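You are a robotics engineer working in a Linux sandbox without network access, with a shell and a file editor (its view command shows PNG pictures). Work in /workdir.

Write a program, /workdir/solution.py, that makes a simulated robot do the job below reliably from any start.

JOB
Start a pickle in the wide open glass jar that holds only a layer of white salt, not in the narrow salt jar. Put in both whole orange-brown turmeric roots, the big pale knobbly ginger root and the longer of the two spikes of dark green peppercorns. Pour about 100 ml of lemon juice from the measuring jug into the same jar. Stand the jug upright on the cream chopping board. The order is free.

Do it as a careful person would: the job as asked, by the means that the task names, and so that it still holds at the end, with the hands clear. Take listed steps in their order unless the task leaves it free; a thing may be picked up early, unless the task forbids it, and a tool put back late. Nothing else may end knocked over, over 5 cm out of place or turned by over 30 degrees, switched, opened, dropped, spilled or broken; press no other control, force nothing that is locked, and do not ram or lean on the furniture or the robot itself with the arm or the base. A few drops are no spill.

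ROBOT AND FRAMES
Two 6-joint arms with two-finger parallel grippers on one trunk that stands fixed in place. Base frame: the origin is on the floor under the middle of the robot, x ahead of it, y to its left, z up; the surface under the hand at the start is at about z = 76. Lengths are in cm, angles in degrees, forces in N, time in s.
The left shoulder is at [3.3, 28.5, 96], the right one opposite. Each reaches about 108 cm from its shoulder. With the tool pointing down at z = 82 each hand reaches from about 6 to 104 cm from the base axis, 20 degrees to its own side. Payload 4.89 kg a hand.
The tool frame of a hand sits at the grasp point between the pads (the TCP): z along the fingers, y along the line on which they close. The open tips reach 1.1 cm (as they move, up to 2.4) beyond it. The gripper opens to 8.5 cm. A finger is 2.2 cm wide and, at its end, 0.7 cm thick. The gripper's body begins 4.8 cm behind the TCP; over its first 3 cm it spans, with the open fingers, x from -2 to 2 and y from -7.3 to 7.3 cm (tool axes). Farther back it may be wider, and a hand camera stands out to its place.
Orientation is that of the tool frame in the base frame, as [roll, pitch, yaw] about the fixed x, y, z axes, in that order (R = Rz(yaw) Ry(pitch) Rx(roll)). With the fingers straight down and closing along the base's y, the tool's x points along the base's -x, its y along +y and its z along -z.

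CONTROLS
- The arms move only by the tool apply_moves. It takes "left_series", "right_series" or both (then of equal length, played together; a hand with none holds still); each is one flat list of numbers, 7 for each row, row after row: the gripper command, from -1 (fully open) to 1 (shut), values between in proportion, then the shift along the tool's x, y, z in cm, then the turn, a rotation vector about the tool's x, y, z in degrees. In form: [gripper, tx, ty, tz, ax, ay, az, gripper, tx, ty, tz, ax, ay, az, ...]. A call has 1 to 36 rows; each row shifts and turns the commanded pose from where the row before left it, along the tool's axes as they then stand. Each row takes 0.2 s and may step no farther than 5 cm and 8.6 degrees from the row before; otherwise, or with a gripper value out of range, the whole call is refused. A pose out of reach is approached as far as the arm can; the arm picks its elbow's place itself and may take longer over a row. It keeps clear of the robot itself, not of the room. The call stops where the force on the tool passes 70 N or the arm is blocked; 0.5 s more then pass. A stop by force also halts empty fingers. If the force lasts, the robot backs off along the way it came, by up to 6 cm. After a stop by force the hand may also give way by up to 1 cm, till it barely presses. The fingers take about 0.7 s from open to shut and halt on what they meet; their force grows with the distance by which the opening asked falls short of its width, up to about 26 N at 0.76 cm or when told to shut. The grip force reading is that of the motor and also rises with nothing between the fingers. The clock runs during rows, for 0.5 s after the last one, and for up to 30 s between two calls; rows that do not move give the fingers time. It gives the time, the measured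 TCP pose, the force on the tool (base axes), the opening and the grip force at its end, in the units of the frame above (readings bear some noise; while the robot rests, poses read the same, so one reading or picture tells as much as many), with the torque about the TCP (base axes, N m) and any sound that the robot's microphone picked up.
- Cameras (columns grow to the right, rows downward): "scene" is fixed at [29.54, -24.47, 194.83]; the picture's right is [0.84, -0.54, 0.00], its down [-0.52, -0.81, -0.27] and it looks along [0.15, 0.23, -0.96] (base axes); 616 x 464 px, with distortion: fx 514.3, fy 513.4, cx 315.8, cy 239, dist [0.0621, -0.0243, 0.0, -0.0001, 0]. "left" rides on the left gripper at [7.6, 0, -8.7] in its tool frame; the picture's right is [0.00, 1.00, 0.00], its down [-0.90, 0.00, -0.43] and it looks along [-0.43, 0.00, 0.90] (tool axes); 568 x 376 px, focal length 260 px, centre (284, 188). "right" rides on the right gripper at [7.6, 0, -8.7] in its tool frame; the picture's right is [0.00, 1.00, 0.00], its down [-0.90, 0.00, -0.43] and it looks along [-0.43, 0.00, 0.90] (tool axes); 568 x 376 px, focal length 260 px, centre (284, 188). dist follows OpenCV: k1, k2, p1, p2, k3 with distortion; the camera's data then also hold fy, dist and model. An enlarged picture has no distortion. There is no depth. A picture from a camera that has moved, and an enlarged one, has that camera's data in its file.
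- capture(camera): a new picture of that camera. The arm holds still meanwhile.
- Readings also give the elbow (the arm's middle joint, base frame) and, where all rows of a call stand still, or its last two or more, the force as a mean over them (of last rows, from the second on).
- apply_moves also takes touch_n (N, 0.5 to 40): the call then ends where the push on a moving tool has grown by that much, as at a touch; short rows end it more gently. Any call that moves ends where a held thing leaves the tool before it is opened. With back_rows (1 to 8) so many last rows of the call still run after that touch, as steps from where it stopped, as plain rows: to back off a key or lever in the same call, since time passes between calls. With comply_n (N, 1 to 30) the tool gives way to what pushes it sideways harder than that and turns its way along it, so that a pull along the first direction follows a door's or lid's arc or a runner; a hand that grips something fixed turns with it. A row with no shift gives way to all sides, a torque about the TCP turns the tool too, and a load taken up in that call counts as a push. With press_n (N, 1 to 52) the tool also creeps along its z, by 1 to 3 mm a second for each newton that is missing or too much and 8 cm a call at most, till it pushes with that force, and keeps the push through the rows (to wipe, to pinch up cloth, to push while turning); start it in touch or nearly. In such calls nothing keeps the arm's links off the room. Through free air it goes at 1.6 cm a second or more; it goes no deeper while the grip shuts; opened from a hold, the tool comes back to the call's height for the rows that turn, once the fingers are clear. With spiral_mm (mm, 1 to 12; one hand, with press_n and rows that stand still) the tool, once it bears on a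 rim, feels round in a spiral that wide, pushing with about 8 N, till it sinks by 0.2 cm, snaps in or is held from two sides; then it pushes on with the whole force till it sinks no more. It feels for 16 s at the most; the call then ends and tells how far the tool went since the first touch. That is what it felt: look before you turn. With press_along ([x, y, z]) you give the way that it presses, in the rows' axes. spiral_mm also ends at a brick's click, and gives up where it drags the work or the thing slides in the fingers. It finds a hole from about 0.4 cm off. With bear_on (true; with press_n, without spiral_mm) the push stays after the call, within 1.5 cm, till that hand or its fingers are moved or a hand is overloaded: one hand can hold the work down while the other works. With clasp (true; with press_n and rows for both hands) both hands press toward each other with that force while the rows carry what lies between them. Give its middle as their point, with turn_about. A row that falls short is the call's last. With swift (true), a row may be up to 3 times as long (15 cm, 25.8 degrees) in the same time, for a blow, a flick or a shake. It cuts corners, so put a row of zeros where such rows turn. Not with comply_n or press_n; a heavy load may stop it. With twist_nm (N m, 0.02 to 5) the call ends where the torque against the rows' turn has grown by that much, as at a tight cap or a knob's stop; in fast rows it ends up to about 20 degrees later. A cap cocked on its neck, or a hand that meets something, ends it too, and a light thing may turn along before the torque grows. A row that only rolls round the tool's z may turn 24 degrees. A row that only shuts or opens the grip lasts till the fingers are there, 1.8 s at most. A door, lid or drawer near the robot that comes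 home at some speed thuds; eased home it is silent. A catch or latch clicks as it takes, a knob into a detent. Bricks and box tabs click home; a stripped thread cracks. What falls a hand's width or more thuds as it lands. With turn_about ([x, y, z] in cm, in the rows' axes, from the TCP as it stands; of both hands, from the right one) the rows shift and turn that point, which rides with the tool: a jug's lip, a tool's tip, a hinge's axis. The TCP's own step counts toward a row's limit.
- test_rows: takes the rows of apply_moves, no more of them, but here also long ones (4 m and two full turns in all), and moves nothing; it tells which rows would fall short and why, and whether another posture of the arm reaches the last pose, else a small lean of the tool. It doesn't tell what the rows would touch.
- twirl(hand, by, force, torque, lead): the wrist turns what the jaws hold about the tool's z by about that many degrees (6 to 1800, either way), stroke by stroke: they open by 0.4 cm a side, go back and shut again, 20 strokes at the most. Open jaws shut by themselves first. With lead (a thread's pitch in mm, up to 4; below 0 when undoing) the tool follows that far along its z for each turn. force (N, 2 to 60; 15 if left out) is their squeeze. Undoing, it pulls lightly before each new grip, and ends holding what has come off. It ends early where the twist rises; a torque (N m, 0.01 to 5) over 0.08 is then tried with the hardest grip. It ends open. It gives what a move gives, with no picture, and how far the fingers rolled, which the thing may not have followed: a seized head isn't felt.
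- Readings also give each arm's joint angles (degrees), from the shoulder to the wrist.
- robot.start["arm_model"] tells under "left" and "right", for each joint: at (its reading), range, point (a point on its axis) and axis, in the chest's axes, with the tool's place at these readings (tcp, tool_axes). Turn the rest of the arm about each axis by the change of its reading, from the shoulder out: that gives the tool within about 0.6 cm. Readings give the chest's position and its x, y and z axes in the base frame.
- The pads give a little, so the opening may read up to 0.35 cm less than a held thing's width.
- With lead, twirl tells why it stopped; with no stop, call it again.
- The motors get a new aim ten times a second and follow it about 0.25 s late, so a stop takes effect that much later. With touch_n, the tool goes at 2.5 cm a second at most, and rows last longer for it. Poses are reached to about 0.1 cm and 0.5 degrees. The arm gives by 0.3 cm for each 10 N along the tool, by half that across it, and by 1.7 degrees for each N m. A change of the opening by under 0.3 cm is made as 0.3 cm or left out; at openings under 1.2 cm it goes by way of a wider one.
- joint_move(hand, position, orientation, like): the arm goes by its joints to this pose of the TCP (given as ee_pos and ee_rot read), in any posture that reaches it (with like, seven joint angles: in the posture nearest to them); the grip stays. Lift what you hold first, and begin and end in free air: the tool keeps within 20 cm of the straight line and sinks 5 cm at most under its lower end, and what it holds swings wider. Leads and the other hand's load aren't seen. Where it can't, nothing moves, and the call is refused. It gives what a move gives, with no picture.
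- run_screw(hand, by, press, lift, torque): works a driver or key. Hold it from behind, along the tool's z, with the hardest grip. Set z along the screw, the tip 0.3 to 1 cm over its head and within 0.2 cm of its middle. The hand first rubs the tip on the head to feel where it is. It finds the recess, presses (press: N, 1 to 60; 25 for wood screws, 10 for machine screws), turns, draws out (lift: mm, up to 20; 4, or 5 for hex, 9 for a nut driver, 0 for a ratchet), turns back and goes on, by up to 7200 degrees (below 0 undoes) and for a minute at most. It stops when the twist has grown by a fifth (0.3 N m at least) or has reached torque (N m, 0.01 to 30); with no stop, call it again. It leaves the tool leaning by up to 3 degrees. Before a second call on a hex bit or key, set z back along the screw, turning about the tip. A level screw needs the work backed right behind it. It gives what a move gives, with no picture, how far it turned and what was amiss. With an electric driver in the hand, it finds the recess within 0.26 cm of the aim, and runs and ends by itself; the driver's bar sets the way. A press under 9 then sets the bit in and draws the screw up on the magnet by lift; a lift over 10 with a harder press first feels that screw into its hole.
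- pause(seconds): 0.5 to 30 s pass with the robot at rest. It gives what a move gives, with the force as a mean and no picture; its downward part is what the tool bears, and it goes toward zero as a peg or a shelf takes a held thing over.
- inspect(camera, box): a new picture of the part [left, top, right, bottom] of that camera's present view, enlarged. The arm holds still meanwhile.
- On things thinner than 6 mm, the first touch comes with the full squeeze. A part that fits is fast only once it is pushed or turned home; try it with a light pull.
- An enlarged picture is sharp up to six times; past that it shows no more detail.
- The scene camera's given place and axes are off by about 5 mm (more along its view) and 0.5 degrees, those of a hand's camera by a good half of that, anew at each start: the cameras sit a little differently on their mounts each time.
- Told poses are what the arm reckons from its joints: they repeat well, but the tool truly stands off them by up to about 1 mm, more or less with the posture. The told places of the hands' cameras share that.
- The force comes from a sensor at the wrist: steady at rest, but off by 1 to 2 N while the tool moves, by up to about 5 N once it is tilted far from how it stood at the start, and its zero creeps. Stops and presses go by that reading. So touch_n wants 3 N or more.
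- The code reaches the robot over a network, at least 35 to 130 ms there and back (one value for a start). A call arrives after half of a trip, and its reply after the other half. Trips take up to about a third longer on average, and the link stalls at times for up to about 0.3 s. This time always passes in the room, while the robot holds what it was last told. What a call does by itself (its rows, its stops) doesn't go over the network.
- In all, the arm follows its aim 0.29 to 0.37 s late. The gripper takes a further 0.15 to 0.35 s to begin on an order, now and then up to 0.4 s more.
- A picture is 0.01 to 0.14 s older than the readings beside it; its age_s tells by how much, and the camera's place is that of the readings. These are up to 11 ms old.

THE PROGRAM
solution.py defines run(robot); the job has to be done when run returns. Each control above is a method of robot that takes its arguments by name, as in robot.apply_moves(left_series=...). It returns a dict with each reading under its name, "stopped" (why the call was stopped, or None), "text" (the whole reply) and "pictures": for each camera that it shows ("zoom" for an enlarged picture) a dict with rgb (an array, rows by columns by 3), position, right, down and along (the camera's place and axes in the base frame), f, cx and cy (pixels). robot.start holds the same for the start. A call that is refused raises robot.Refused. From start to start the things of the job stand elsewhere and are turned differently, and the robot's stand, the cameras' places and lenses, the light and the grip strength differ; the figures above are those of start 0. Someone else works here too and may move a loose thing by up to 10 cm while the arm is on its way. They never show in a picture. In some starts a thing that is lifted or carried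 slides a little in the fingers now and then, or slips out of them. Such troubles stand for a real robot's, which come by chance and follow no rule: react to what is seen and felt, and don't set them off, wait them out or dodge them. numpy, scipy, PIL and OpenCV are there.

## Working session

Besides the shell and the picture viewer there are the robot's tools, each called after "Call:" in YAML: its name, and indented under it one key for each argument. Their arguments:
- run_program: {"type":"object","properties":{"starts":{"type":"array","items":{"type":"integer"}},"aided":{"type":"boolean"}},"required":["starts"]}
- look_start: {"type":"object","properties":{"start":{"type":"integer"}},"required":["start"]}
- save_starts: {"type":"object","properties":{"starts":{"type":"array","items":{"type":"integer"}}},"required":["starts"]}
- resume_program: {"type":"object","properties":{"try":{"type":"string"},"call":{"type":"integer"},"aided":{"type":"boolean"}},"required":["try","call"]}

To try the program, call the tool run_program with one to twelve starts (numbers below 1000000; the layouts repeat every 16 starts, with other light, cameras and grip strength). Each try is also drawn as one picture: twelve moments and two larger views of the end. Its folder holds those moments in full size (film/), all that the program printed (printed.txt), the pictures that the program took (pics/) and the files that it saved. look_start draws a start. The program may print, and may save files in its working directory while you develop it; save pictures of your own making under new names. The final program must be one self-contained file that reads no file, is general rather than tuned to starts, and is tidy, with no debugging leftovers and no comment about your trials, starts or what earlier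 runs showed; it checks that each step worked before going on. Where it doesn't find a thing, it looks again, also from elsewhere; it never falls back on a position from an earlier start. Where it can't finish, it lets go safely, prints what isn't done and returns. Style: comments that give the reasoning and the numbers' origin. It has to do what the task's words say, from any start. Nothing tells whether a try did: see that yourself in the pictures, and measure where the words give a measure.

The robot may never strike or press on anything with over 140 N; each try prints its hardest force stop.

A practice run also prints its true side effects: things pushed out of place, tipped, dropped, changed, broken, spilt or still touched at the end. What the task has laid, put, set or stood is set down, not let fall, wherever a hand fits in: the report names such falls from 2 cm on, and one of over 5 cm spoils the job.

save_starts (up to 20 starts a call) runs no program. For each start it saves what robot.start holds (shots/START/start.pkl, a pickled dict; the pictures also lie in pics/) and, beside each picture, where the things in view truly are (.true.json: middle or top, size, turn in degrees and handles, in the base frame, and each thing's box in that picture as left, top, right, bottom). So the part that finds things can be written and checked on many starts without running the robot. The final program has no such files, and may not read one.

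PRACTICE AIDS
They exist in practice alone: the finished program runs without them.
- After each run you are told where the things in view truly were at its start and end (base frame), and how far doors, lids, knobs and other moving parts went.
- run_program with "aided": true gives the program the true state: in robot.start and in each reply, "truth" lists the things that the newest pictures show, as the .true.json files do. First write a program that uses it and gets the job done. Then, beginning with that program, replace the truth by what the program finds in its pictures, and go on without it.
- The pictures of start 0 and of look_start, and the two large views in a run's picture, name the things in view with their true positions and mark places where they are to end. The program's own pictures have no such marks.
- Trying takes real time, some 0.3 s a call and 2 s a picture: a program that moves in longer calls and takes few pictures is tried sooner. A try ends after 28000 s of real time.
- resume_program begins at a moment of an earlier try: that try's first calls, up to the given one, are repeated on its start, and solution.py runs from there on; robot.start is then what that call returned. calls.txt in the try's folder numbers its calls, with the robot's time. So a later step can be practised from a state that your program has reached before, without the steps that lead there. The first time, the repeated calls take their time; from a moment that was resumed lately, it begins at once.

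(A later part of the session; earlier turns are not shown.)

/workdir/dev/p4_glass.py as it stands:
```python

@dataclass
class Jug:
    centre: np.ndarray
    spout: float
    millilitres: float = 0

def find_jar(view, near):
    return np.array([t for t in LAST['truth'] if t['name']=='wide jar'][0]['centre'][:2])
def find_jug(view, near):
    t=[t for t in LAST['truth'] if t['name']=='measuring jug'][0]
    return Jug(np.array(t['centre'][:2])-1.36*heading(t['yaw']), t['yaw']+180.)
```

```bash
cd /workdir; ls; ls dev runs; cat dev/mk.sh; cat dev/p1_head.py dev/p2_kin.py
```

```text
__pycache__
dev
pics
runs
shots
solution.py
start0
v
dev:
base.py
e1.py
e2.py
e3.py
e4.py
e5.py
kin_test.py
mk.sh
mont.py
p1_head.py
p2_kin.py
p3_vis.py
p4_glass.py
p5_plan.py
p6_arms.py
p7_job.py
pourtest.py
sheet.py
shim.py
t.py
tv.py
vis0.py

runs:
002_start0
003_start15
004_start0
005_start0
006_start0
009_start0
cd /workdir; cat dev/p1_head.py dev/p2_kin.py dev/p3_vis.py dev/p4_glass.py dev/p5_plan.py dev/p6_arms.py dev/p7_job.py "$@" > solution.py; python3 -m py_compile solution.py
"""Start a pickle: roots and pepper spike into the wide jar, 100 ml of juice after them,
then the jug onto the chopping board.

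Lengths are in cm, angles in degrees. One arm works while the other is parked. The scene
camera tells roughly where things are; the working hand's camera measures each of them
again just before it is touched, since it may have been moved in the meantime.
"""
from dataclasses import dataclass
from itertools import product

import cv2
import numpy as np
from scipy.optimize import least_squares
from scipy.spatial.transform import Rotation

# ------------------------------------------------------------------ sizes of the things
# Measured on side views of the things. Heights count from a thing's own foot.

TABLE = 76.0
BOARD_TOP = TABLE + 0.8
BOARD_SIZE = (24.3, 13.1)
JAR_RADIUS, JAR_MOUTH, JAR_RIM = 6.05, 5.05, TABLE + 15.2   # outside, inside the neck, top
JUG_HEIGHT, JUG_RADIUS = 11.6, 4.8
JUG_LIP, JUG_HANDLE = 5.6, 8.2      # from the axis to the spout's tip and the handle's back
THICKNESS = {"turmeric": 1.7, "spike": 1.2, "ginger": 2.9}

# Pinched across its handle, the full jug pivots between the pads. So the hand comes from
# above and clamps the handle's back and the wall behind it: the weight then bears on the
# pads' faces. The inner fingertip stays 2.5 cm over the 300 ml mark.
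JUG_HOLD_BACK, JUG_HOLD_UP, JUG_HOLD_GAP = 6.3, 10.5, 4.0

WANTED_ML = 100.0


class Trouble(Exception):
    """A step did not work; the text says what was seen or felt."""


# ------------------------------------------------------------------------------- poses
# A pose is [x, y, z, lean x, lean y, yaw]. The yaw is the heading of the tool's -x (away
# from its camera) with the fingers down; the lean then swings the fingers toward that
# level direction. Such poses interpolate linearly, and a held jug stays upright at lean 0.

UP = np.array([0.0, 0.0, 1.0])
FINGERS_DOWN = np.diag([-1.0, 1.0, -1.0])


def heading(angle):
    return np.stack([np.cos(np.radians(angle)), np.sin(np.radians(angle))], -1)


def bearing(vector):
    return np.degrees(np.arctan2(vector[1], vector[0]))


def wrap(angle):
    return (angle + 180.0) % 360.0 - 180.0


def apart(a, b):
    return np.linalg.norm(np.asarray(a)[..., :2] - np.asarray(b)[..., :2], axis=-1)


def make_pose(xy, z, yaw, lean=(0.0, 0.0)):
    return np.array([xy[0], xy[1], z, lean[0], lean[1], yaw], float)


def raised(pose, by):
    return pose + [0, 0, by, 0, 0, 0]


def at_height(xy, z):
    return np.concatenate([xy, np.broadcast_to(z, np.shape(xy)[:-1])[..., None]], -1)


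def axes_of(poses):
    """The tool's axes, as columns, for one pose or many."""
    zero = np.zeros_like(poses[..., 5])
    lean = Rotation.from_rotvec(np.stack([poses[..., 4], -poses[..., 3], zero], -1), degrees=True)
    yaw = Rotation.from_rotvec(np.stack([zero, zero, poses[..., 5]], -1), degrees=True)
    return (lean * yaw).as_matrix() @ FINGERS_DOWN


def pose_from(position, axes):
    z = axes[:, 2]
    lean = z[:2] / max(np.hypot(*z[:2]), 1e-9) * np.degrees(np.arccos(np.clip(-z[2], -1, 1)))
    back = Rotation.from_rotvec([-lean[1], lean[0], 0], degrees=True).apply(-axes[:, 0])
    return make_pose(position, position[2], bearing(back), lean)


def to_base(poses, points):
    """Points given in the tool's frame, in the base frame."""
    return points @ np.swapaxes(axes_of(poses), -1, -2) + poses[..., None, :3]


def to_tool(pose, points):
    return (points - pose[:3]) @ axes_of(pose)


def along_path(waypoints, step, turn, eased=False):
    """Poses from the first waypoint to the last, at most step cm and turn degrees apart."""
    waypoints = np.array(waypoints)
    change = np.diff(waypoints, axis=0)
    turned = np.linalg.norm(change[:, 3:5], axis=1) + np.abs(change[:, 5])
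    cost = np.maximum(np.linalg.norm(change[:, :3], axis=1) / step, turned / turn) + 1e-6
    marks = np.concatenate([[0], np.cumsum(cost)])
    ramp = np.array([0.1, 0.3, 0.5, 0.7, 0.9] if eased else [])     # a second up to speed
    cruise = np.ones(max(int(np.ceil(marks[-1] - 2 * ramp.sum())), 1))
    done = np.cumsum(np.concatenate([[0], ramp, cruise, ramp[::-1]]))
    return np.stack([np.interp(done / done[-1] * marks[-1], marks, w) for w in waypoints.T], 1)


# ---------------------------------------------------------------------- reach and room
# Link lengths and joint ranges are those of robot.start["arm_model"]. The left arm is the
# mirror image of the right one.

HANDS = ("left", "right")
SHOULDER = {"left": np.array([6.0, 42.0, 96.0]), "right": np.array([6.0, -42.0, 96.0])}
UPPER_ARM, FOREARM, WRIST_SIDE, WRIST_LINK, HAND_LENGTH = 42.5, 39.2, 13.4, 10.0, 24.2
# The ranges less a margin, which also keeps off the stretched elbow and the straight wrist.
JOINT_LOW = np.array([-100, -70, 8, -55, 12, -170])
JOINT_HIGH = np.array([120, 100, 155, 262, 168, 170])
PARKED = {"left": make_pose((30, 54), 118, 0), "right": make_pose((30, -54), 118, 0)}
LINK_RADIUS = 6.0


def solve_arm(hand, poses):
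    """Joint angles (NaN out of reach) and points along the arm, from the shoulder out."""
    mirror = np.array([1, -1 if hand == "left" else 1, 1])
    axes = axes_of(poses)
    x, z = axes[..., 0] * mirror, axes[..., 2] * mirror
    wrist = (poses[:, :3] - SHOULDER[hand]) * mirror - HAND_LENGTH * z

    def dot(a, b):
        return np.sum(a * b, -1)

    with np.errstate(invalid="ignore"):
        q1 = np.arctan2(wrist[:, 1], wrist[:, 0]) - np.arcsin(WRIST_SIDE / apart(wrist, [0, 0]))
        out = at_height(heading(np.degrees(q1)), 0.0)
        side = np.cross(UP, out)
        pitch = np.arctan2(-dot(z, out), -z[:, 2])
        link = out * np.cos(pitch)[:, None] - UP * np.sin(pitch)[:, None]
        end = wrist - WRIST_LINK * link - WRIST_SIDE * side
        q3 = np.arccos((dot(end, end) - UPPER_ARM ** 2 - FOREARM ** 2) / (2 * UPPER_ARM * FOREARM))
    q2 = (np.arctan2(dot(end, out), end[:, 2])
          - np.arctan2(FOREARM * np.sin(q3), UPPER_ARM + FOREARM * np.cos(q3)))
    q5 = np.arccos(np.clip(dot(z, side), -1, 1))
    q6 = np.arctan2(dot(np.cross(x, link), z), -dot(link, x))
    elbow = UPPER_ARM * (out * np.sin(q2)[:, None] + UP * np.cos(q2)[:, None])
    points = [elbow * k + WRIST_SIDE * side for k in np.linspace(0, 1, 5)]
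    points += [elbow + (end - elbow) * k for k in np.linspace(0, 1, 5)]
    points += [end + WRIST_SIDE * side, wrist]
    return (np.degrees(np.stack([q1, q2, q3, q2 + q3 - pitch, q5, q6], 1)),
            np.stack(points, 1) * mirror + SHOULDER[hand])


def joint_slack(joints):
    """Degrees left to the nearest limit, pose by pose; negative out of reach."""
    return np.nan_to_num(np.minimum(joints - JOINT_LOW, JOINT_HIGH - joints).min(1), nan=-90.0)


def slack(hand, *poses):
    return joint_slack(solve_arm(hand, np.array(poses))[0]).min()


def lean_out(hand, pose):
    """The pose with the fingers leant away from the shoulder as far as the reach needs."""
    outward = heading(bearing(pose[:3] - SHOULDER[hand]))
    tries = pose + np.arange(0, 45, 5)[:, None] * [0, 0, 0, *outward, 0]
    bent = np.nan_to_num(solve_arm(hand, tries)[0][:, 2]) > JOINT_LOW[2] + 15
    return tries[np.argmax(bent)]


def fingertip(gap):
    """How far the tips reach beyond the TCP: they swing forward as they close."""
    return np.interp(gap, [2.0, 3.5, 5.5, 8.5], [2.4, 2.3, 2.0, 1.1])


def hand_points(gap):
    """Points on the gripper's outline in the tool frame (measured with the other camera)."""
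    half, tip = gap / 2, fingertip(gap)
    corners = np.array([[1.1, half + 0.7, tip], [1.1, half + 1.4, tip - 0.8],
                        [1.2, half + 1.4, tip - 4.0], [1.4, half + 3.1, tip - 4.9],
                        [1.2, 6.3 + 0.2 * half, tip - 9.3]])
    finger = np.concatenate([np.linspace(a, b, 4) for a, b in zip(corners, corners[1:])])
    rings = [at_height(3.9 * heading(np.arange(0, 360, 45)), z) for z in (-10, -14, -18)]
    boxes = [[x, y, z] for y in (-1.7, 1.7)
             for x, z in ((-5.6, -8.3), (-5.6, -12.3), (6.3, -9.3), (8.8, -8.2), (10, -10.6))]
    palm = [[x, y, -4.8] for x in (-2, 2) for y in (-2, 0, 2)]
    return np.concatenate([finger * [i, j, 1] for i in (-1, 1) for j in (-1, 1)]
                          + rings + [boxes, palm])


def room(hand, poses, carried, obstacles):
    """Pose by pose, the least distance of the arm and of what it carries (points in the
    tool frame) from the obstacles (upright cylinders: x, y, radius, top) and the robot."""
    links = np.nan_to_num(solve_arm(hand, poses)[1])
    moving = to_base(poses, carried)
    points = np.concatenate([moving, links[:, 7:]], 1)
    radius = np.repeat([0.0, LINK_RADIUS], [moving.shape[1], links.shape[1] - 7])
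    least = links[:, 7:, 2].min(1) - LINK_RADIUS - TABLE - 3     # low things lie about
    for x, y, size, top in obstacles:
        aside, above = apart(points, [x, y]) - size, points[..., 2] - top
        distance = np.where((aside > 0) & (above > 0), np.hypot(aside, above),
                            np.maximum(aside, above))
        least = np.minimum(least, (distance - radius).min(1))
    other = HANDS[hand == "left"]
    idle = np.concatenate([solve_arm(other, PARKED[other][None])[1][0],
                           to_base(PARKED[other], np.outer([0, -8, -16], UP))])
    to_idle = np.linalg.norm(points[:, ::3, None] - idle, axis=-1).min((1, 2)) - 2.5 * LINK_RADIUS
    to_own = np.linalg.norm(moving[:, ::2, None] - links[:, None, :10], axis=-1).min((1, 2))
    to_trunk = moving[..., 0].min(1) - 12.0
    return np.min([least, to_idle, to_own - LINK_RADIUS, to_trunk], axis=0)


def find_route(hand, start, goal, carried, obstacles, upright=False):
    """Waypoints of a free way from start to goal, or None. It is tried straight, then
    higher up, then round the side; the wrist turns whichever way its range allows."""
    across = np.array([*heading(bearing(goal - start) + 90), 0, 0, 0, 0])
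    turn = wrap(goal[5] - start[5])
    for side, rise, spin in product((0, 8, -8, 16, -16, 26, -26), (None, 0, 7, 14),
                                    (turn, turn - np.copysign(360, turn))):
        end = np.append(goal[:5], start[5] + spin)
        middle = (start + end) / 2 + side * across
        between = [middle]
        if rise is not None:
            height = max(start[2], end[2]) + rise
            between = [raised(p, height - p[2]) for p in (start, middle, end)]
        route = [start, *(p if upright else lean_out(hand, p) for p in between), end]
        poses = along_path(route, 2.5, 8.0)
        joints = solve_arm(hand, poses)[0]
        spare = joint_slack(joints)
        if spare.min() < min(0, spare[0]) or not np.abs(np.diff(joints, axis=0)).max() < 25:
            continue
        # 3 cm of room on the way; near the ends no more than the ends have themselves.
        free = room(hand, poses, carried, obstacles)
        near = [f - 0.3 + 0.15 * np.linalg.norm(poses[:, :3] - p[:3], axis=1)
                for f, p in ((free[0], start), (free[-1], end))]
        if np.all(free >= np.minimum(3.0, np.minimum(*near))):
            return route
    return None
```

```bash
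cd /workdir; cat dev/p3_vis.py dev/p4_glass.py
```

```text
# ------------------------------------------------------------------------------ seeing

YELLOW, RED, LIGHT = 0, 1, 2


class View:
    """A picture as three tints: log G/B (yellow), log R/G (red) and log G (light).

    The tints count from white. The cloth's red checks serve as the reference, which takes
    out the light and the camera's colour cast: they are 0.42 redder than white, 0.04 less
    yellow and 0.65 darker. What is out of sight or behind the fingers reads NaN.
    """

    def __init__(self, picture, hidden=()):
        self.camera = picture
        self.position = np.asarray(picture["position"], float)
        self.rgb = picture["rgb"].astype(np.float32)
        red, green, blue = cv2.split(np.log(cv2.GaussianBlur(self.rgb, (0, 0), 0.7) + 4))
        self.tints = np.dstack([green - blue, red - green, green])
        pinkness = red - 2 * green + blue
        checks = (pinkness > 0.27) & (pinkness < 0.8) & (green > 3.2)
        if checks.mean() > 0.01:
            self.tints -= np.median(self.tints[checks], axis=0) - np.float32([-0.04, 0.42, -0.65])
        blind = np.zeros(green.shape, np.uint8)
        for points in hidden:
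            cv2.fillConvexPoly(blind, cv2.convexHull(self.pixels(points).astype(np.int32)), 1)
        self.tints[blind > 0] = np.nan

    def pixels(self, points):
        camera, offset = self.camera, points - self.position
        depth = np.maximum(offset @ camera["along"], 0.5)
        x, y = offset @ camera["right"] / depth, offset @ camera["down"] / depth
        if camera.get("dist") is not None:
            k1, k2, p1, p2, k3 = camera["dist"]
            r2 = np.minimum(x * x + y * y, 1.5)
            k = 1 + r2 * (k1 + r2 * (k2 + r2 * k3))
            x, y = (x * k + 2 * p1 * x * y + p2 * (r2 + 2 * x * x),
                    y * k + 2 * p2 * x * y + p1 * (r2 + 2 * y * y))
        return np.stack([camera["f"] * x + camera["cx"],
                         camera.get("fy", camera["f"]) * y + camera["cy"]], -1)

    def sample(self, points):
        """The tints at a two-dimensional array of points."""
        where = (self.pixels(points) - 0.5).astype(np.float32)
        return cv2.remap(self.tints, where, None, cv2.INTER_LINEAR, borderValue=(np.nan,) * 3)

    def slide(self, xy, z_from, z_to):
        """Where the line of sight through a point passes another height."""
        eye = self.position
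        return eye[:2] + (xy - eye[:2]) * (eye[2] - z_to) / (eye[2] - z_from)


class Chart:
    """A view redrawn as seen from straight above, true to scale at one height."""

    def __init__(self, view, z, centre, half, cell):
        steps = np.arange(-half, half + cell / 2, cell)
        self.xy = np.stack(np.meshgrid(steps, steps, indexing="ij"), -1) + centre[:2]
        self.cell = cell
        self.yellow, self.red, self.light = cv2.split(view.sample(at_height(self.xy, z)))
        self.seen = np.isfinite(self.light)
        self.checks = (self.red - self.yellow > 0.27) & (self.red - self.yellow < 0.8)

    def morph(self, mask, operation, diameter):
        size = 2 * max(round(diameter / self.cell / 2), 1) + 1
        disc = cv2.getStructuringElement(cv2.MORPH_ELLIPSE, (size, size))
        return cv2.morphologyEx(mask.astype(np.uint8), operation, disc) > 0

    def blobs(self, mask, smallest, largest):
        """The connected patches of a mask whose area in cm^2 lies in a range."""
        count, labels, stats, _ = cv2.connectedComponentsWithStats(mask.astype(np.uint8))
        return [labels == i for i in range(1, count)
                if smallest < stats[i, cv2.CC_STAT_AREA] * self.cell ** 2 < largest]

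    def halo(self, blob, width):
        return self.morph(blob, cv2.MORPH_DILATE, 2 * width) & ~blob


@dataclass
class Board:
    centre: np.ndarray
    yaw: float

    def covers(self, xy, margin=0.0):
        local = (xy - self.centre) @ heading(np.array([self.yaw, self.yaw + 90])).T
        return np.all(np.abs(local) < np.array(BOARD_SIZE) / 2 + margin, axis=-1)


@dataclass
class Solid:
    """A root or the spike, lying: its outline as seen from above and what it lies on."""
    kind: str
    points: np.ndarray
    floor: float

    @property
    def centre(self):
        return self.points.mean(0)


def find_board(view, centre, half):
    """Match a pale rectangle with cloth round it; hidden parts count neither way."""
    chart = Chart(view, BOARD_TOP, centre, half + 15, 0.25)
    pale = (chart.red < 0.1) & (chart.red > -0.2) & (chart.light > -0.8) & (chart.yellow < 0.36)
    pale &= (chart.yellow > 0.07) | chart.morph(pale, cv2.MORPH_OPEN, 6.0)
    vote = pale.astype(np.float32) - chart.checks
    steps = np.arange(-15, 15.1, chart.cell)
    grid = np.stack(np.meshgrid(steps, steps, indexing="ij"), -1)

    def match(yaw):
        board = Board(np.zeros(2), yaw)
        inside, out_to = board.covers(grid), board.covers(grid, 1.5)
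        score = cv2.filter2D(vote, -1, (2.0 * inside - out_to) / inside.sum(),
                             borderType=cv2.BORDER_CONSTANT)
        return score.max(), yaw, np.argmax(score)

    rough = max(map(match, range(0, 180, 6)))[1]
    score, yaw, index = max(map(match, range(rough - 4, rough + 5)))
    return Board(chart.xy.reshape(-1, 2)[index], yaw) if score > 0.4 else None


# Area in cm^2 and length in cm. The short spike is 4 cm long, the wanted one 9 cm.
SOLID_SIZE = {"turmeric": (3.5, 14, 3.5, 7.5), "spike": (3.5, 17, 6.3, 12),
              "ginger": (22, 58, 8.5, 14)}


def find_solids(view, kind, centre, half, board, cell):
    """The things of a kind that lie on the cloth or the board, nearest to centre first."""
    height = TABLE + THICKNESS[kind] / 2
    chart = Chart(view, height, centre, half + 6, cell)
    yellow, red, light = chart.yellow, chart.red, chart.light
    on_board = board.covers(view.slide(chart.xy, height, BOARD_TOP), 0.3) if board else ~chart.seen
    if kind == "turmeric":
        mask = (yellow > 0.33) & (red > 0.17)
    elif kind == "spike":
        mask = (light < -0.75) & (red < 0.14) & (yellow > 0.08)
    else:
        mask = (yellow > 0.11) & (yellow < 0.45) & (red < 0.2) & (~on_board | (red > 0.06))
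    mask = chart.morph(chart.morph(mask, cv2.MORPH_CLOSE, 0.4), cv2.MORPH_OPEN, 0.4)
    smallest, largest, shortest, longest = SOLID_SIZE[kind]
    found = []
    for blob in chart.blobs(mask, smallest, largest):
        points = chart.xy[blob]
        length = 2 * cv2.minEnclosingCircle(points.astype(np.float32))[1]
        # Pickles, slices in dishes and the floor have like colours, but no cloth round them.
        around = chart.halo(blob, 2.0)
        on_table = np.mean((chart.checks | on_board)[around]) > 0.3
        if shortest < length < longest and on_table and chart.seen[chart.halo(blob, 0.3)].all():
            floor = BOARD_TOP if np.mean(on_board[blob]) > 0.4 else TABLE
            found.append(Solid(kind, view.slide(points, height, height + floor - TABLE), floor))
    return sorted(found, key=lambda solid: apart(solid.centre, centre))


def find_juice(view, centre, half):
    """Rough places of the jug, from the pale yellow disc in it (lemons are far yellower)."""
    chart = Chart(view, TABLE + 5, centre, half + 6, 0.25)
    mask = (chart.yellow > 0.3) & (chart.yellow < 0.65) & (chart.red < 0.15) & (chart.light > -0.6)
    blobs = chart.blobs(chart.morph(mask, cv2.MORPH_OPEN, 3.0), 20, 110)
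    return [chart.xy[blob].mean(0) for blob in sorted(blobs, key=np.sum, reverse=True)]


def find_salt(view, centre, half, board):
    """Rough places of jars with salt, the widest white patch first."""
    chart = Chart(view, TABLE + 1, centre, half + 6, 0.25)
    white = (np.abs(chart.red) < 0.09) & (np.abs(chart.yellow) < 0.08) & (chart.light > -0.6)
    if board:
        white &= ~board.covers(chart.xy, 1.0)
    solid = chart.morph(chart.morph(white, cv2.MORPH_CLOSE, 0.6), cv2.MORPH_OPEN, 4.0)
    blobs = [blob for blob in chart.blobs(solid, 20, 120)
             if np.mean(chart.checks[chart.halo(blob, 3.0)]) > 0.15]
    return [chart.xy[blob].mean(0) for blob in sorted(blobs, key=np.sum, reverse=True)]


def find_pickle_jars(view, centre, half):
    """Tall bystanders, by their orange lid or yellow filling, as cylinders to keep off."""
    chart = Chart(view, TABLE + 11, centre, half + 10, 0.25)
    mask = chart.morph(chart.morph(chart.yellow > 0.7, cv2.MORPH_CLOSE, 1.0), cv2.MORPH_OPEN, 3.0)
    cylinders = []
    for blob in chart.blobs(mask, 25, 400):
        middle, radius = cv2.minEnclosingCircle(chart.xy[blob].astype(np.float32))
        cylinders.append((*middle, radius + 1.0, TABLE + (21 if radius > 5.5 else 15)))
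    return cylinders


@dataclass
class Jug:
    centre: np.ndarray
    spout: float
    millilitres: float = 0

def find_jar(view, near):
    return np.array([t for t in LAST['truth'] if t['name']=='wide jar'][0]['centre'][:2])
def find_jug(view, near):
    t=[t for t in LAST['truth'] if t['name']=='measuring jug'][0]
    return Jug(np.array(t['centre'][:2])-1.36*heading(t['yaw']), t['yaw']+180.)
```

```bash
cd /workdir; cat dev/p5_plan.py dev/p6_arms.py
```

```text
# ---------------------------------------------------------------------------- planning


def look_pose(hand, point, yaw, distance):
    """The tool pointing at a point from a distance: the camera then has it over the fingers."""
    outward = heading(bearing(point - SHOULDER[hand]))
    tries = make_pose(point, point[2], yaw) + np.arange(0, 55, 5)[:, None] * [0, 0, 0, *outward, 0]
    tries[:, :3] -= distance * axes_of(tries)[:, :, 2]
    return tries[np.argmax(np.nan_to_num(solve_arm(hand, tries)[0][:, 2]) > JOINT_LOW[2] + 12)]


def pinches(solid):
    """Ways to pinch a lying thing from above, as (cost, place, yaw, width), the best first.

    A pinch is good where the pads meet the thing opposite each other and its width changes
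    little just beside them. Long things are taken by an end, so that they can hang.
    """
    pad, beside, found = 22, 4, []          # in strips of 1 mm
    for yaw in range(-180, 180, 10):
        frame = heading(np.array([yaw, yaw + 90]))
        ahead, across = ((solid.points - solid.centre) @ frame.T).T
        strip = np.round((ahead - ahead.min()) * 10).astype(int) + beside
        sides = np.full((2, strip.max() + beside + 1), -99.0)
        np.maximum.at(sides[0], strip, across)
        np.maximum.at(sides[1], strip, -across)
        for first in range(beside, sides.shape[1] - pad - beside + 1, 2):
            under, near = sides[:, first:first + pad], sides[:, first - beside:first + pad + beside]
            left, right = under.max(1)
            width, middle = left + right, ahead.min() + (first - beside + pad / 2) / 10
            a, b = (np.flatnonzero(side > side.max() - 0.12) for side in under)
            skew = max(a[0] - b[-1], b[0] - a[-1], 0) / 10 / width
            cost = 3 * skew + 2 * (near.max(1).sum() - width) + 0.15 * width
            if solid.kind == "turmeric":
                cost += 0.5 * np.hypot(middle, (left - right) / 2)
            else:
                # What sticks out behind the pads could catch on them as the thing is let go.
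                tail = (first - beside) / 10 - (1.0 if solid.kind == "spike" else 0.0)
                cost += 0.6 * abs(tail) + 0.7 * max(np.ptp(across) - 2.0, 0)
            if width < 6:
                found.append((cost, solid.centre + [middle, (left - right) / 2] @ frame, yaw, width))
    return sorted(found, key=lambda pinch: pinch[0])


@dataclass
class Load:
    """What a hand holds: its points in the tool frame and the width between the pads."""
    points: np.ndarray
    width: float

    def with_hand(self, opened=0.0):
        return np.concatenate([hand_points(self.width + opened), self.points])


LET_GO = 1.6    # opening added to drop a thing; more would keep the knuckles out of the jar


def lowerings(load):
    """Ways to lower a load into the jar, as (cost, lean, TCP from the rim's middle at yaw 0).

    The ginger and the spike are as long as the mouth is wide, so the hand leans back till
    they hang. Only the fingers fit in; they go as deep as 0.8 cm of room to the glass allows.
    """
    shifts = np.array(list(product(np.arange(-6, 2.1, 0.4), np.arange(-3, 3.1, 0.4))))
    found = []
    for lean in (0, 15, 30, 45, 60, 70):
        pose = make_pose((0, 0), 0, 0, (-lean, 0))
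        thing, hand = to_base(pose, load.points), to_base(pose, hand_points(load.width + LET_GO))
        play = JAR_MOUTH - apart(thing, -shifts[:, None]).max(1)
        radius = apart(hand, -shifts[:, None])
        over_glass = (radius > JAR_MOUTH - 0.8) & (radius < JAR_RADIUS + 1.0)
        height = np.where(over_glass, 0.8 - hand[:, 2], -np.inf).max(1)
        height = np.maximum(height, TABLE + 5 - JAR_RIM - thing[:, 2].min())   # over the rest
        cost = 3 * np.maximum(1.9 - play, 0) + 0.3 * (height + thing[:, 2].min()) + 0.005 * lean
        best = np.argmin(cost)
        if play[best] > 0.5:
            found.append((cost[best], lean, np.append(shifts[best], height[best])))
    return sorted(found, key=lambda way: way[0])


def lowering_poses(load, jar, lean, offset, yaw):
    """The pose with the load 3 cm over the rim, and the one at which it is let go."""
    place = jar + offset[:2] @ heading(np.array([yaw, yaw + 90]))
    low = make_pose(place, JAR_RIM + offset[2], yaw, -lean * heading(yaw))
    return raised(low, JAR_RIM + 3 - to_base(low, load.with_hand())[:, 2].min()), low


def plan_lowering(hand, load, jar, obstacles):
    """The best (cost, lean, offset, yaw) that the arm reaches with room to spare, or None."""
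    found = []
    for (cost, lean, offset), yaw in product(lowerings(load), range(-180, 180, 15)):
        poses = np.array([look_pose(hand, at_height(jar, JAR_RIM), yaw, 13),
                          *lowering_poses(load, jar, lean, offset, yaw)])
        spare = slack(hand, *poses)
        if spare > 2 and room(hand, poses, load.with_hand(), obstacles).min() > 2.5:
            found.append((cost + 0.06 * max(20 - spare, 0), lean, offset, yaw))
    return min(found, key=lambda way: way[0], default=None)


@dataclass
class Pick:
    hand: str
    hover: np.ndarray
    grasp: np.ndarray
    opening: float
    load: Load


def plan_picks(solid, poses_now, obstacles):
    """Picks that are within reach and free, the best first. Staying near where a hand is
    counts a little, so that a second look does not upset the choice without need."""
    outline = cv2.convexHull(solid.points.astype(np.float32))[:, 0]
    body = np.concatenate([at_height(outline, solid.floor + share * THICKNESS[solid.kind])
                           for share in (0.2, 0.8)])
    found = []
    for (cost, place, yaw, width), hand, lean in product(pinches(solid)[:80], HANDS, (0, 20)):
        opening = min(max(width + 3.0, 4.5), 8.5)
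        grasp = make_pose(place, 0, yaw, lean * heading(yaw))
        grasp[:3] -= (fingertip(width) - 0.6) * at_height(axes_of(grasp)[:2, 2], 0.0)
        grasp[2] = solid.floor + 0.25 - to_base(grasp, hand_points(min(width, 3.0)))[:, 2].min()
        hover = look_pose(hand, grasp[:3], yaw, 9.0)
        spare = slack(hand, hover, grasp)
        if spare < 1:
            continue
        free = room(hand, np.linspace(hover, grasp, 4), hand_points(opening), obstacles).min()
        now = poses_now[hand]
        cost += (0.03 * max(15 - spare, 0) + 0.4 * max(3.5 - free, 0) + 0.02 * lean
                 + min(0.05 * apart(now, hover) + 0.01 * abs(wrap(now[5] - yaw)), 0.5))
        if free > 0.8:
            found.append((cost, Pick(hand, hover, grasp, opening, Load(to_tool(grasp, body), width))))
    return [pick for _, pick in sorted(found, key=lambda entry: entry[0])]


def jug_pose(centre, foot, spout, side):
    """The hand holding the upright jug; side (1 or -1) picks which side its camera is on."""
    return make_pose(centre - JUG_HOLD_BACK * heading(spout), foot + JUG_HOLD_UP, spout + 90 * side)


def jug_load(side):
    rings = [at_height(radius * heading(np.arange(0, 360, 30)), z)
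             for radius, z in ((4.2, 0), (4.4, 4), (4.6, 8), (JUG_RADIUS, JUG_HEIGHT))]
    points = np.concatenate([*rings, [[JUG_LIP, 0, JUG_HEIGHT], [-JUG_HANDLE, 0, 2]]])
    return Load(to_tool(jug_pose(np.zeros(2), 0, 0, side), points), JUG_HOLD_GAP)


def pour_pose(jar, spout, side, tilt):
    """The jug tilted toward the jar. From 35 degrees on its lip is over the jar's middle,
    since a thin stream curls 2 cm back and a full one leaps as far ahead. The heights keep
    the jug's belly 1.3 cm over the rim."""
    back = np.interp(tilt, [0, 15, 35], [12, 8, 0])
    above = np.interp(tilt, [0, 15, 35, 45, 55, 65, 80], [5, 6.5, 6.6, 4.8, 3.5, 2.6, 2.2])
    pose = make_pose(jar - back * heading(spout), JAR_RIM + above, spout + 90 * side,
                     -tilt * heading(spout))
    lip = to_tool(jug_pose(np.zeros(2), 0, 0, side), np.array([JUG_LIP, 0, JUG_HEIGHT]))
    pose[:3] -= axes_of(pose) @ lip
    return pose


def plan_pour(hand, side, jar, last_tilt, obstacles):
    """Headings of the spout from which the whole pour is in reach, as (cost, heading)."""
    found = []
    for spout in range(-180, 180, 10):
        poses = np.array([pour_pose(jar, spout, side, t) for t in np.linspace(0, last_tilt, 9)])
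        joints = solve_arm(hand, poses)[0]
        spare = joint_slack(joints).min()
        if spare > 2 and np.abs(np.diff(joints, axis=0)).max() < 60:
            free = room(hand, poses, jug_load(side).with_hand(), obstacles).min()
            if free > 2.5:
                found.append((max(25 - spare, 0) + 3 * max(6 - free, 0), spout))
    return sorted(found)


def plan_stands(hand, side, board, obstacles):
    """Poses that stand the jug on the board's centre line, as (cost, pose), the best first.
    The board's far end has a slot and a red spike on it, so the jug keeps to the middle."""
    outward = heading(board.yaw) * np.sign(heading(board.yaw) @ board.centre)
    found = []
    for shift, spout in product((-1.5, -3, -4.5, -6), range(-180, 180, 15)):
        pose = jug_pose(board.centre + shift * outward, BOARD_TOP, spout, side)
        poses = np.array([pose, raised(pose, 7)])
        spare = slack(hand, *poses)
        if spare > 1 and room(hand, poses, jug_load(side).with_hand(2.5), obstacles).min() > 2:
            found.append((max(20 - spare, 0) - 2 * shift, pose))
    return sorted(found, key=lambda stand: stand[0])


# ------------------------------------------------------------------------------ moving


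class Arms:
    """Sends rows, and keeps the commanded pose and opening of each hand."""

    def __init__(self, robot):
        self.robot = robot
        self.reading = robot.start
        self.pose = {hand: self.measured(hand) for hand in HANDS}
        self.opening = dict.fromkeys(HANDS, 8.5)

    def measured(self, hand):
        axes = Rotation.from_euler("xyz", self.reading[f"{hand}_ee_rot"], degrees=True)
        return pose_from(self.reading[f"{hand}_ee_pos"], axes.as_matrix())

    def gap(self, hand):
        return self.reading[f"{hand}_finger_gap"]

    def play(self, hand, poses, **options):
        """One row from each pose to the next. False if the hand stopped or fell short."""
        axes = axes_of(poses)
        back = np.swapaxes(axes[:-1], 1, 2)
        rows = np.column_stack([
            np.full(len(back), 1 - 2 * self.opening[hand] / 8.5),
            np.einsum("nij,nj->ni", back, np.diff(poses[:, :3], axis=0)),
            Rotation.from_matrix(back @ axes[1:]).as_rotvec(degrees=True)])
        for first in range(0, len(rows), 36):
            series = {f"{hand}_series": rows[first:first + 36].ravel().tolist()}
            self.reading = self.robot.apply_moves(**series, **options)
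            aim, there = poses[min(first + 36, len(rows))], self.measured(hand)
            missed = (np.linalg.norm(aim[:3] - there[:3]) > 0.8 or apart(aim[3:], there[3:]) > 3
                      or abs(wrap(aim[5] - there[5])) > 3)
            if self.reading["stopped"] or missed:
                self.pose[hand] = there
                return False
        self.pose[hand] = poses[-1].copy()
        return True

    def follow(self, hand, route, gently=False):
        """Along waypoints that begin at the hand. Gently, for the juice, is half as fast,
        in legs that each start and end softly within one call."""
        if not gently:
            return self.play(hand, along_path(route, 4.5, 8.0))
        poses = along_path(route, 2.4, 6.0)
        legs = int(np.ceil((len(poses) - 1) / 29))
        cuts = np.linspace(0, len(poses) - 1, legs + 1).round().astype(int)
        return all(self.play(hand, along_path(poses[a:b + 1], 2.4, 6.0, eased=True))
                   for a, b in zip(cuts, cuts[1:]))

    def line(self, hand, goal, step=3.0, touch=None):
        """Straight to a pose near by; with touch (N), only until the hand meets something."""
        start = self.pose[hand]
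        goal = np.append(goal[:5], start[5] + wrap(goal[5] - start[5]))
        options = {"touch_n": touch} if touch else {}
        return self.play(hand, along_path([start, goal], step, 7.0), **options)

    def set_fingers(self, hand, opening):
        """Opening 0 grips with the full force. The second row lets the fingers settle."""
        self.opening[hand] = float(np.clip(opening, 0, 8.5))
        self.play(hand, np.array([self.pose[hand]] * 3))

    def hidden(self, hand, load):
        """Convex pieces that cover the gripper and its load in the hand's own camera."""
        half = self.gap(hand) / 2
        tip = fingertip(2 * half)
        pad = list(product((-1.5, 1.5), (half - 0.3, half + 1.8), (tip + 0.4, tip - 4.2)))
        links = [(x, y, z) for x in (-2.3, 2.3) for y, z in (
            (half - 0.3, tip - 3.8), (half + 3.5, tip - 4.3), (7.6, tip - 9.3), (0.3, -7))]
        pieces = [np.array(piece) * [1, side, 1] for piece in (pad, links) for side in (-1, 1)]
        pieces.append(np.array(list(product((-2.3, 2.3), (-4, 4), (-4.5, -7)))))
        if load is not None:
            pieces.append(np.concatenate([load.points + 0.6 * d for d in (*np.eye(3), *-np.eye(3))]))
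        return [to_base(self.measured(hand), piece) for piece in pieces]

    def look(self, camera, load=None, around=None):
        """A view from a camera; with around (points), enlarged so that they just fill it."""
        hidden = self.hidden(camera, load) if camera in HANDS else ()
        if around is None:
            return View(self.robot.capture(camera=camera)["pictures"][camera], hidden)
        picture = self.robot.start["pictures"][camera]
        size = np.array(picture["rgb"].shape[1::-1])
        if camera in HANDS:     # the camera has moved with the tool since the start
            first = Arms(self.robot).pose[camera]
            around = to_base(first, to_tool(self.measured(camera), around))
        corners = View(picture).pixels(around)
        span = size * np.clip((np.ptp(corners, axis=0) / size).max(), 1 / 6, 1)
        corner = np.clip((corners.min(0) + corners.max(0) - span) / 2, 0, size - span)
        box = [int(v) for v in (*corner, *(corner + span))]
        return View(self.robot.inspect(camera=camera, box=box)["pictures"]["zoom"], hidden)
```

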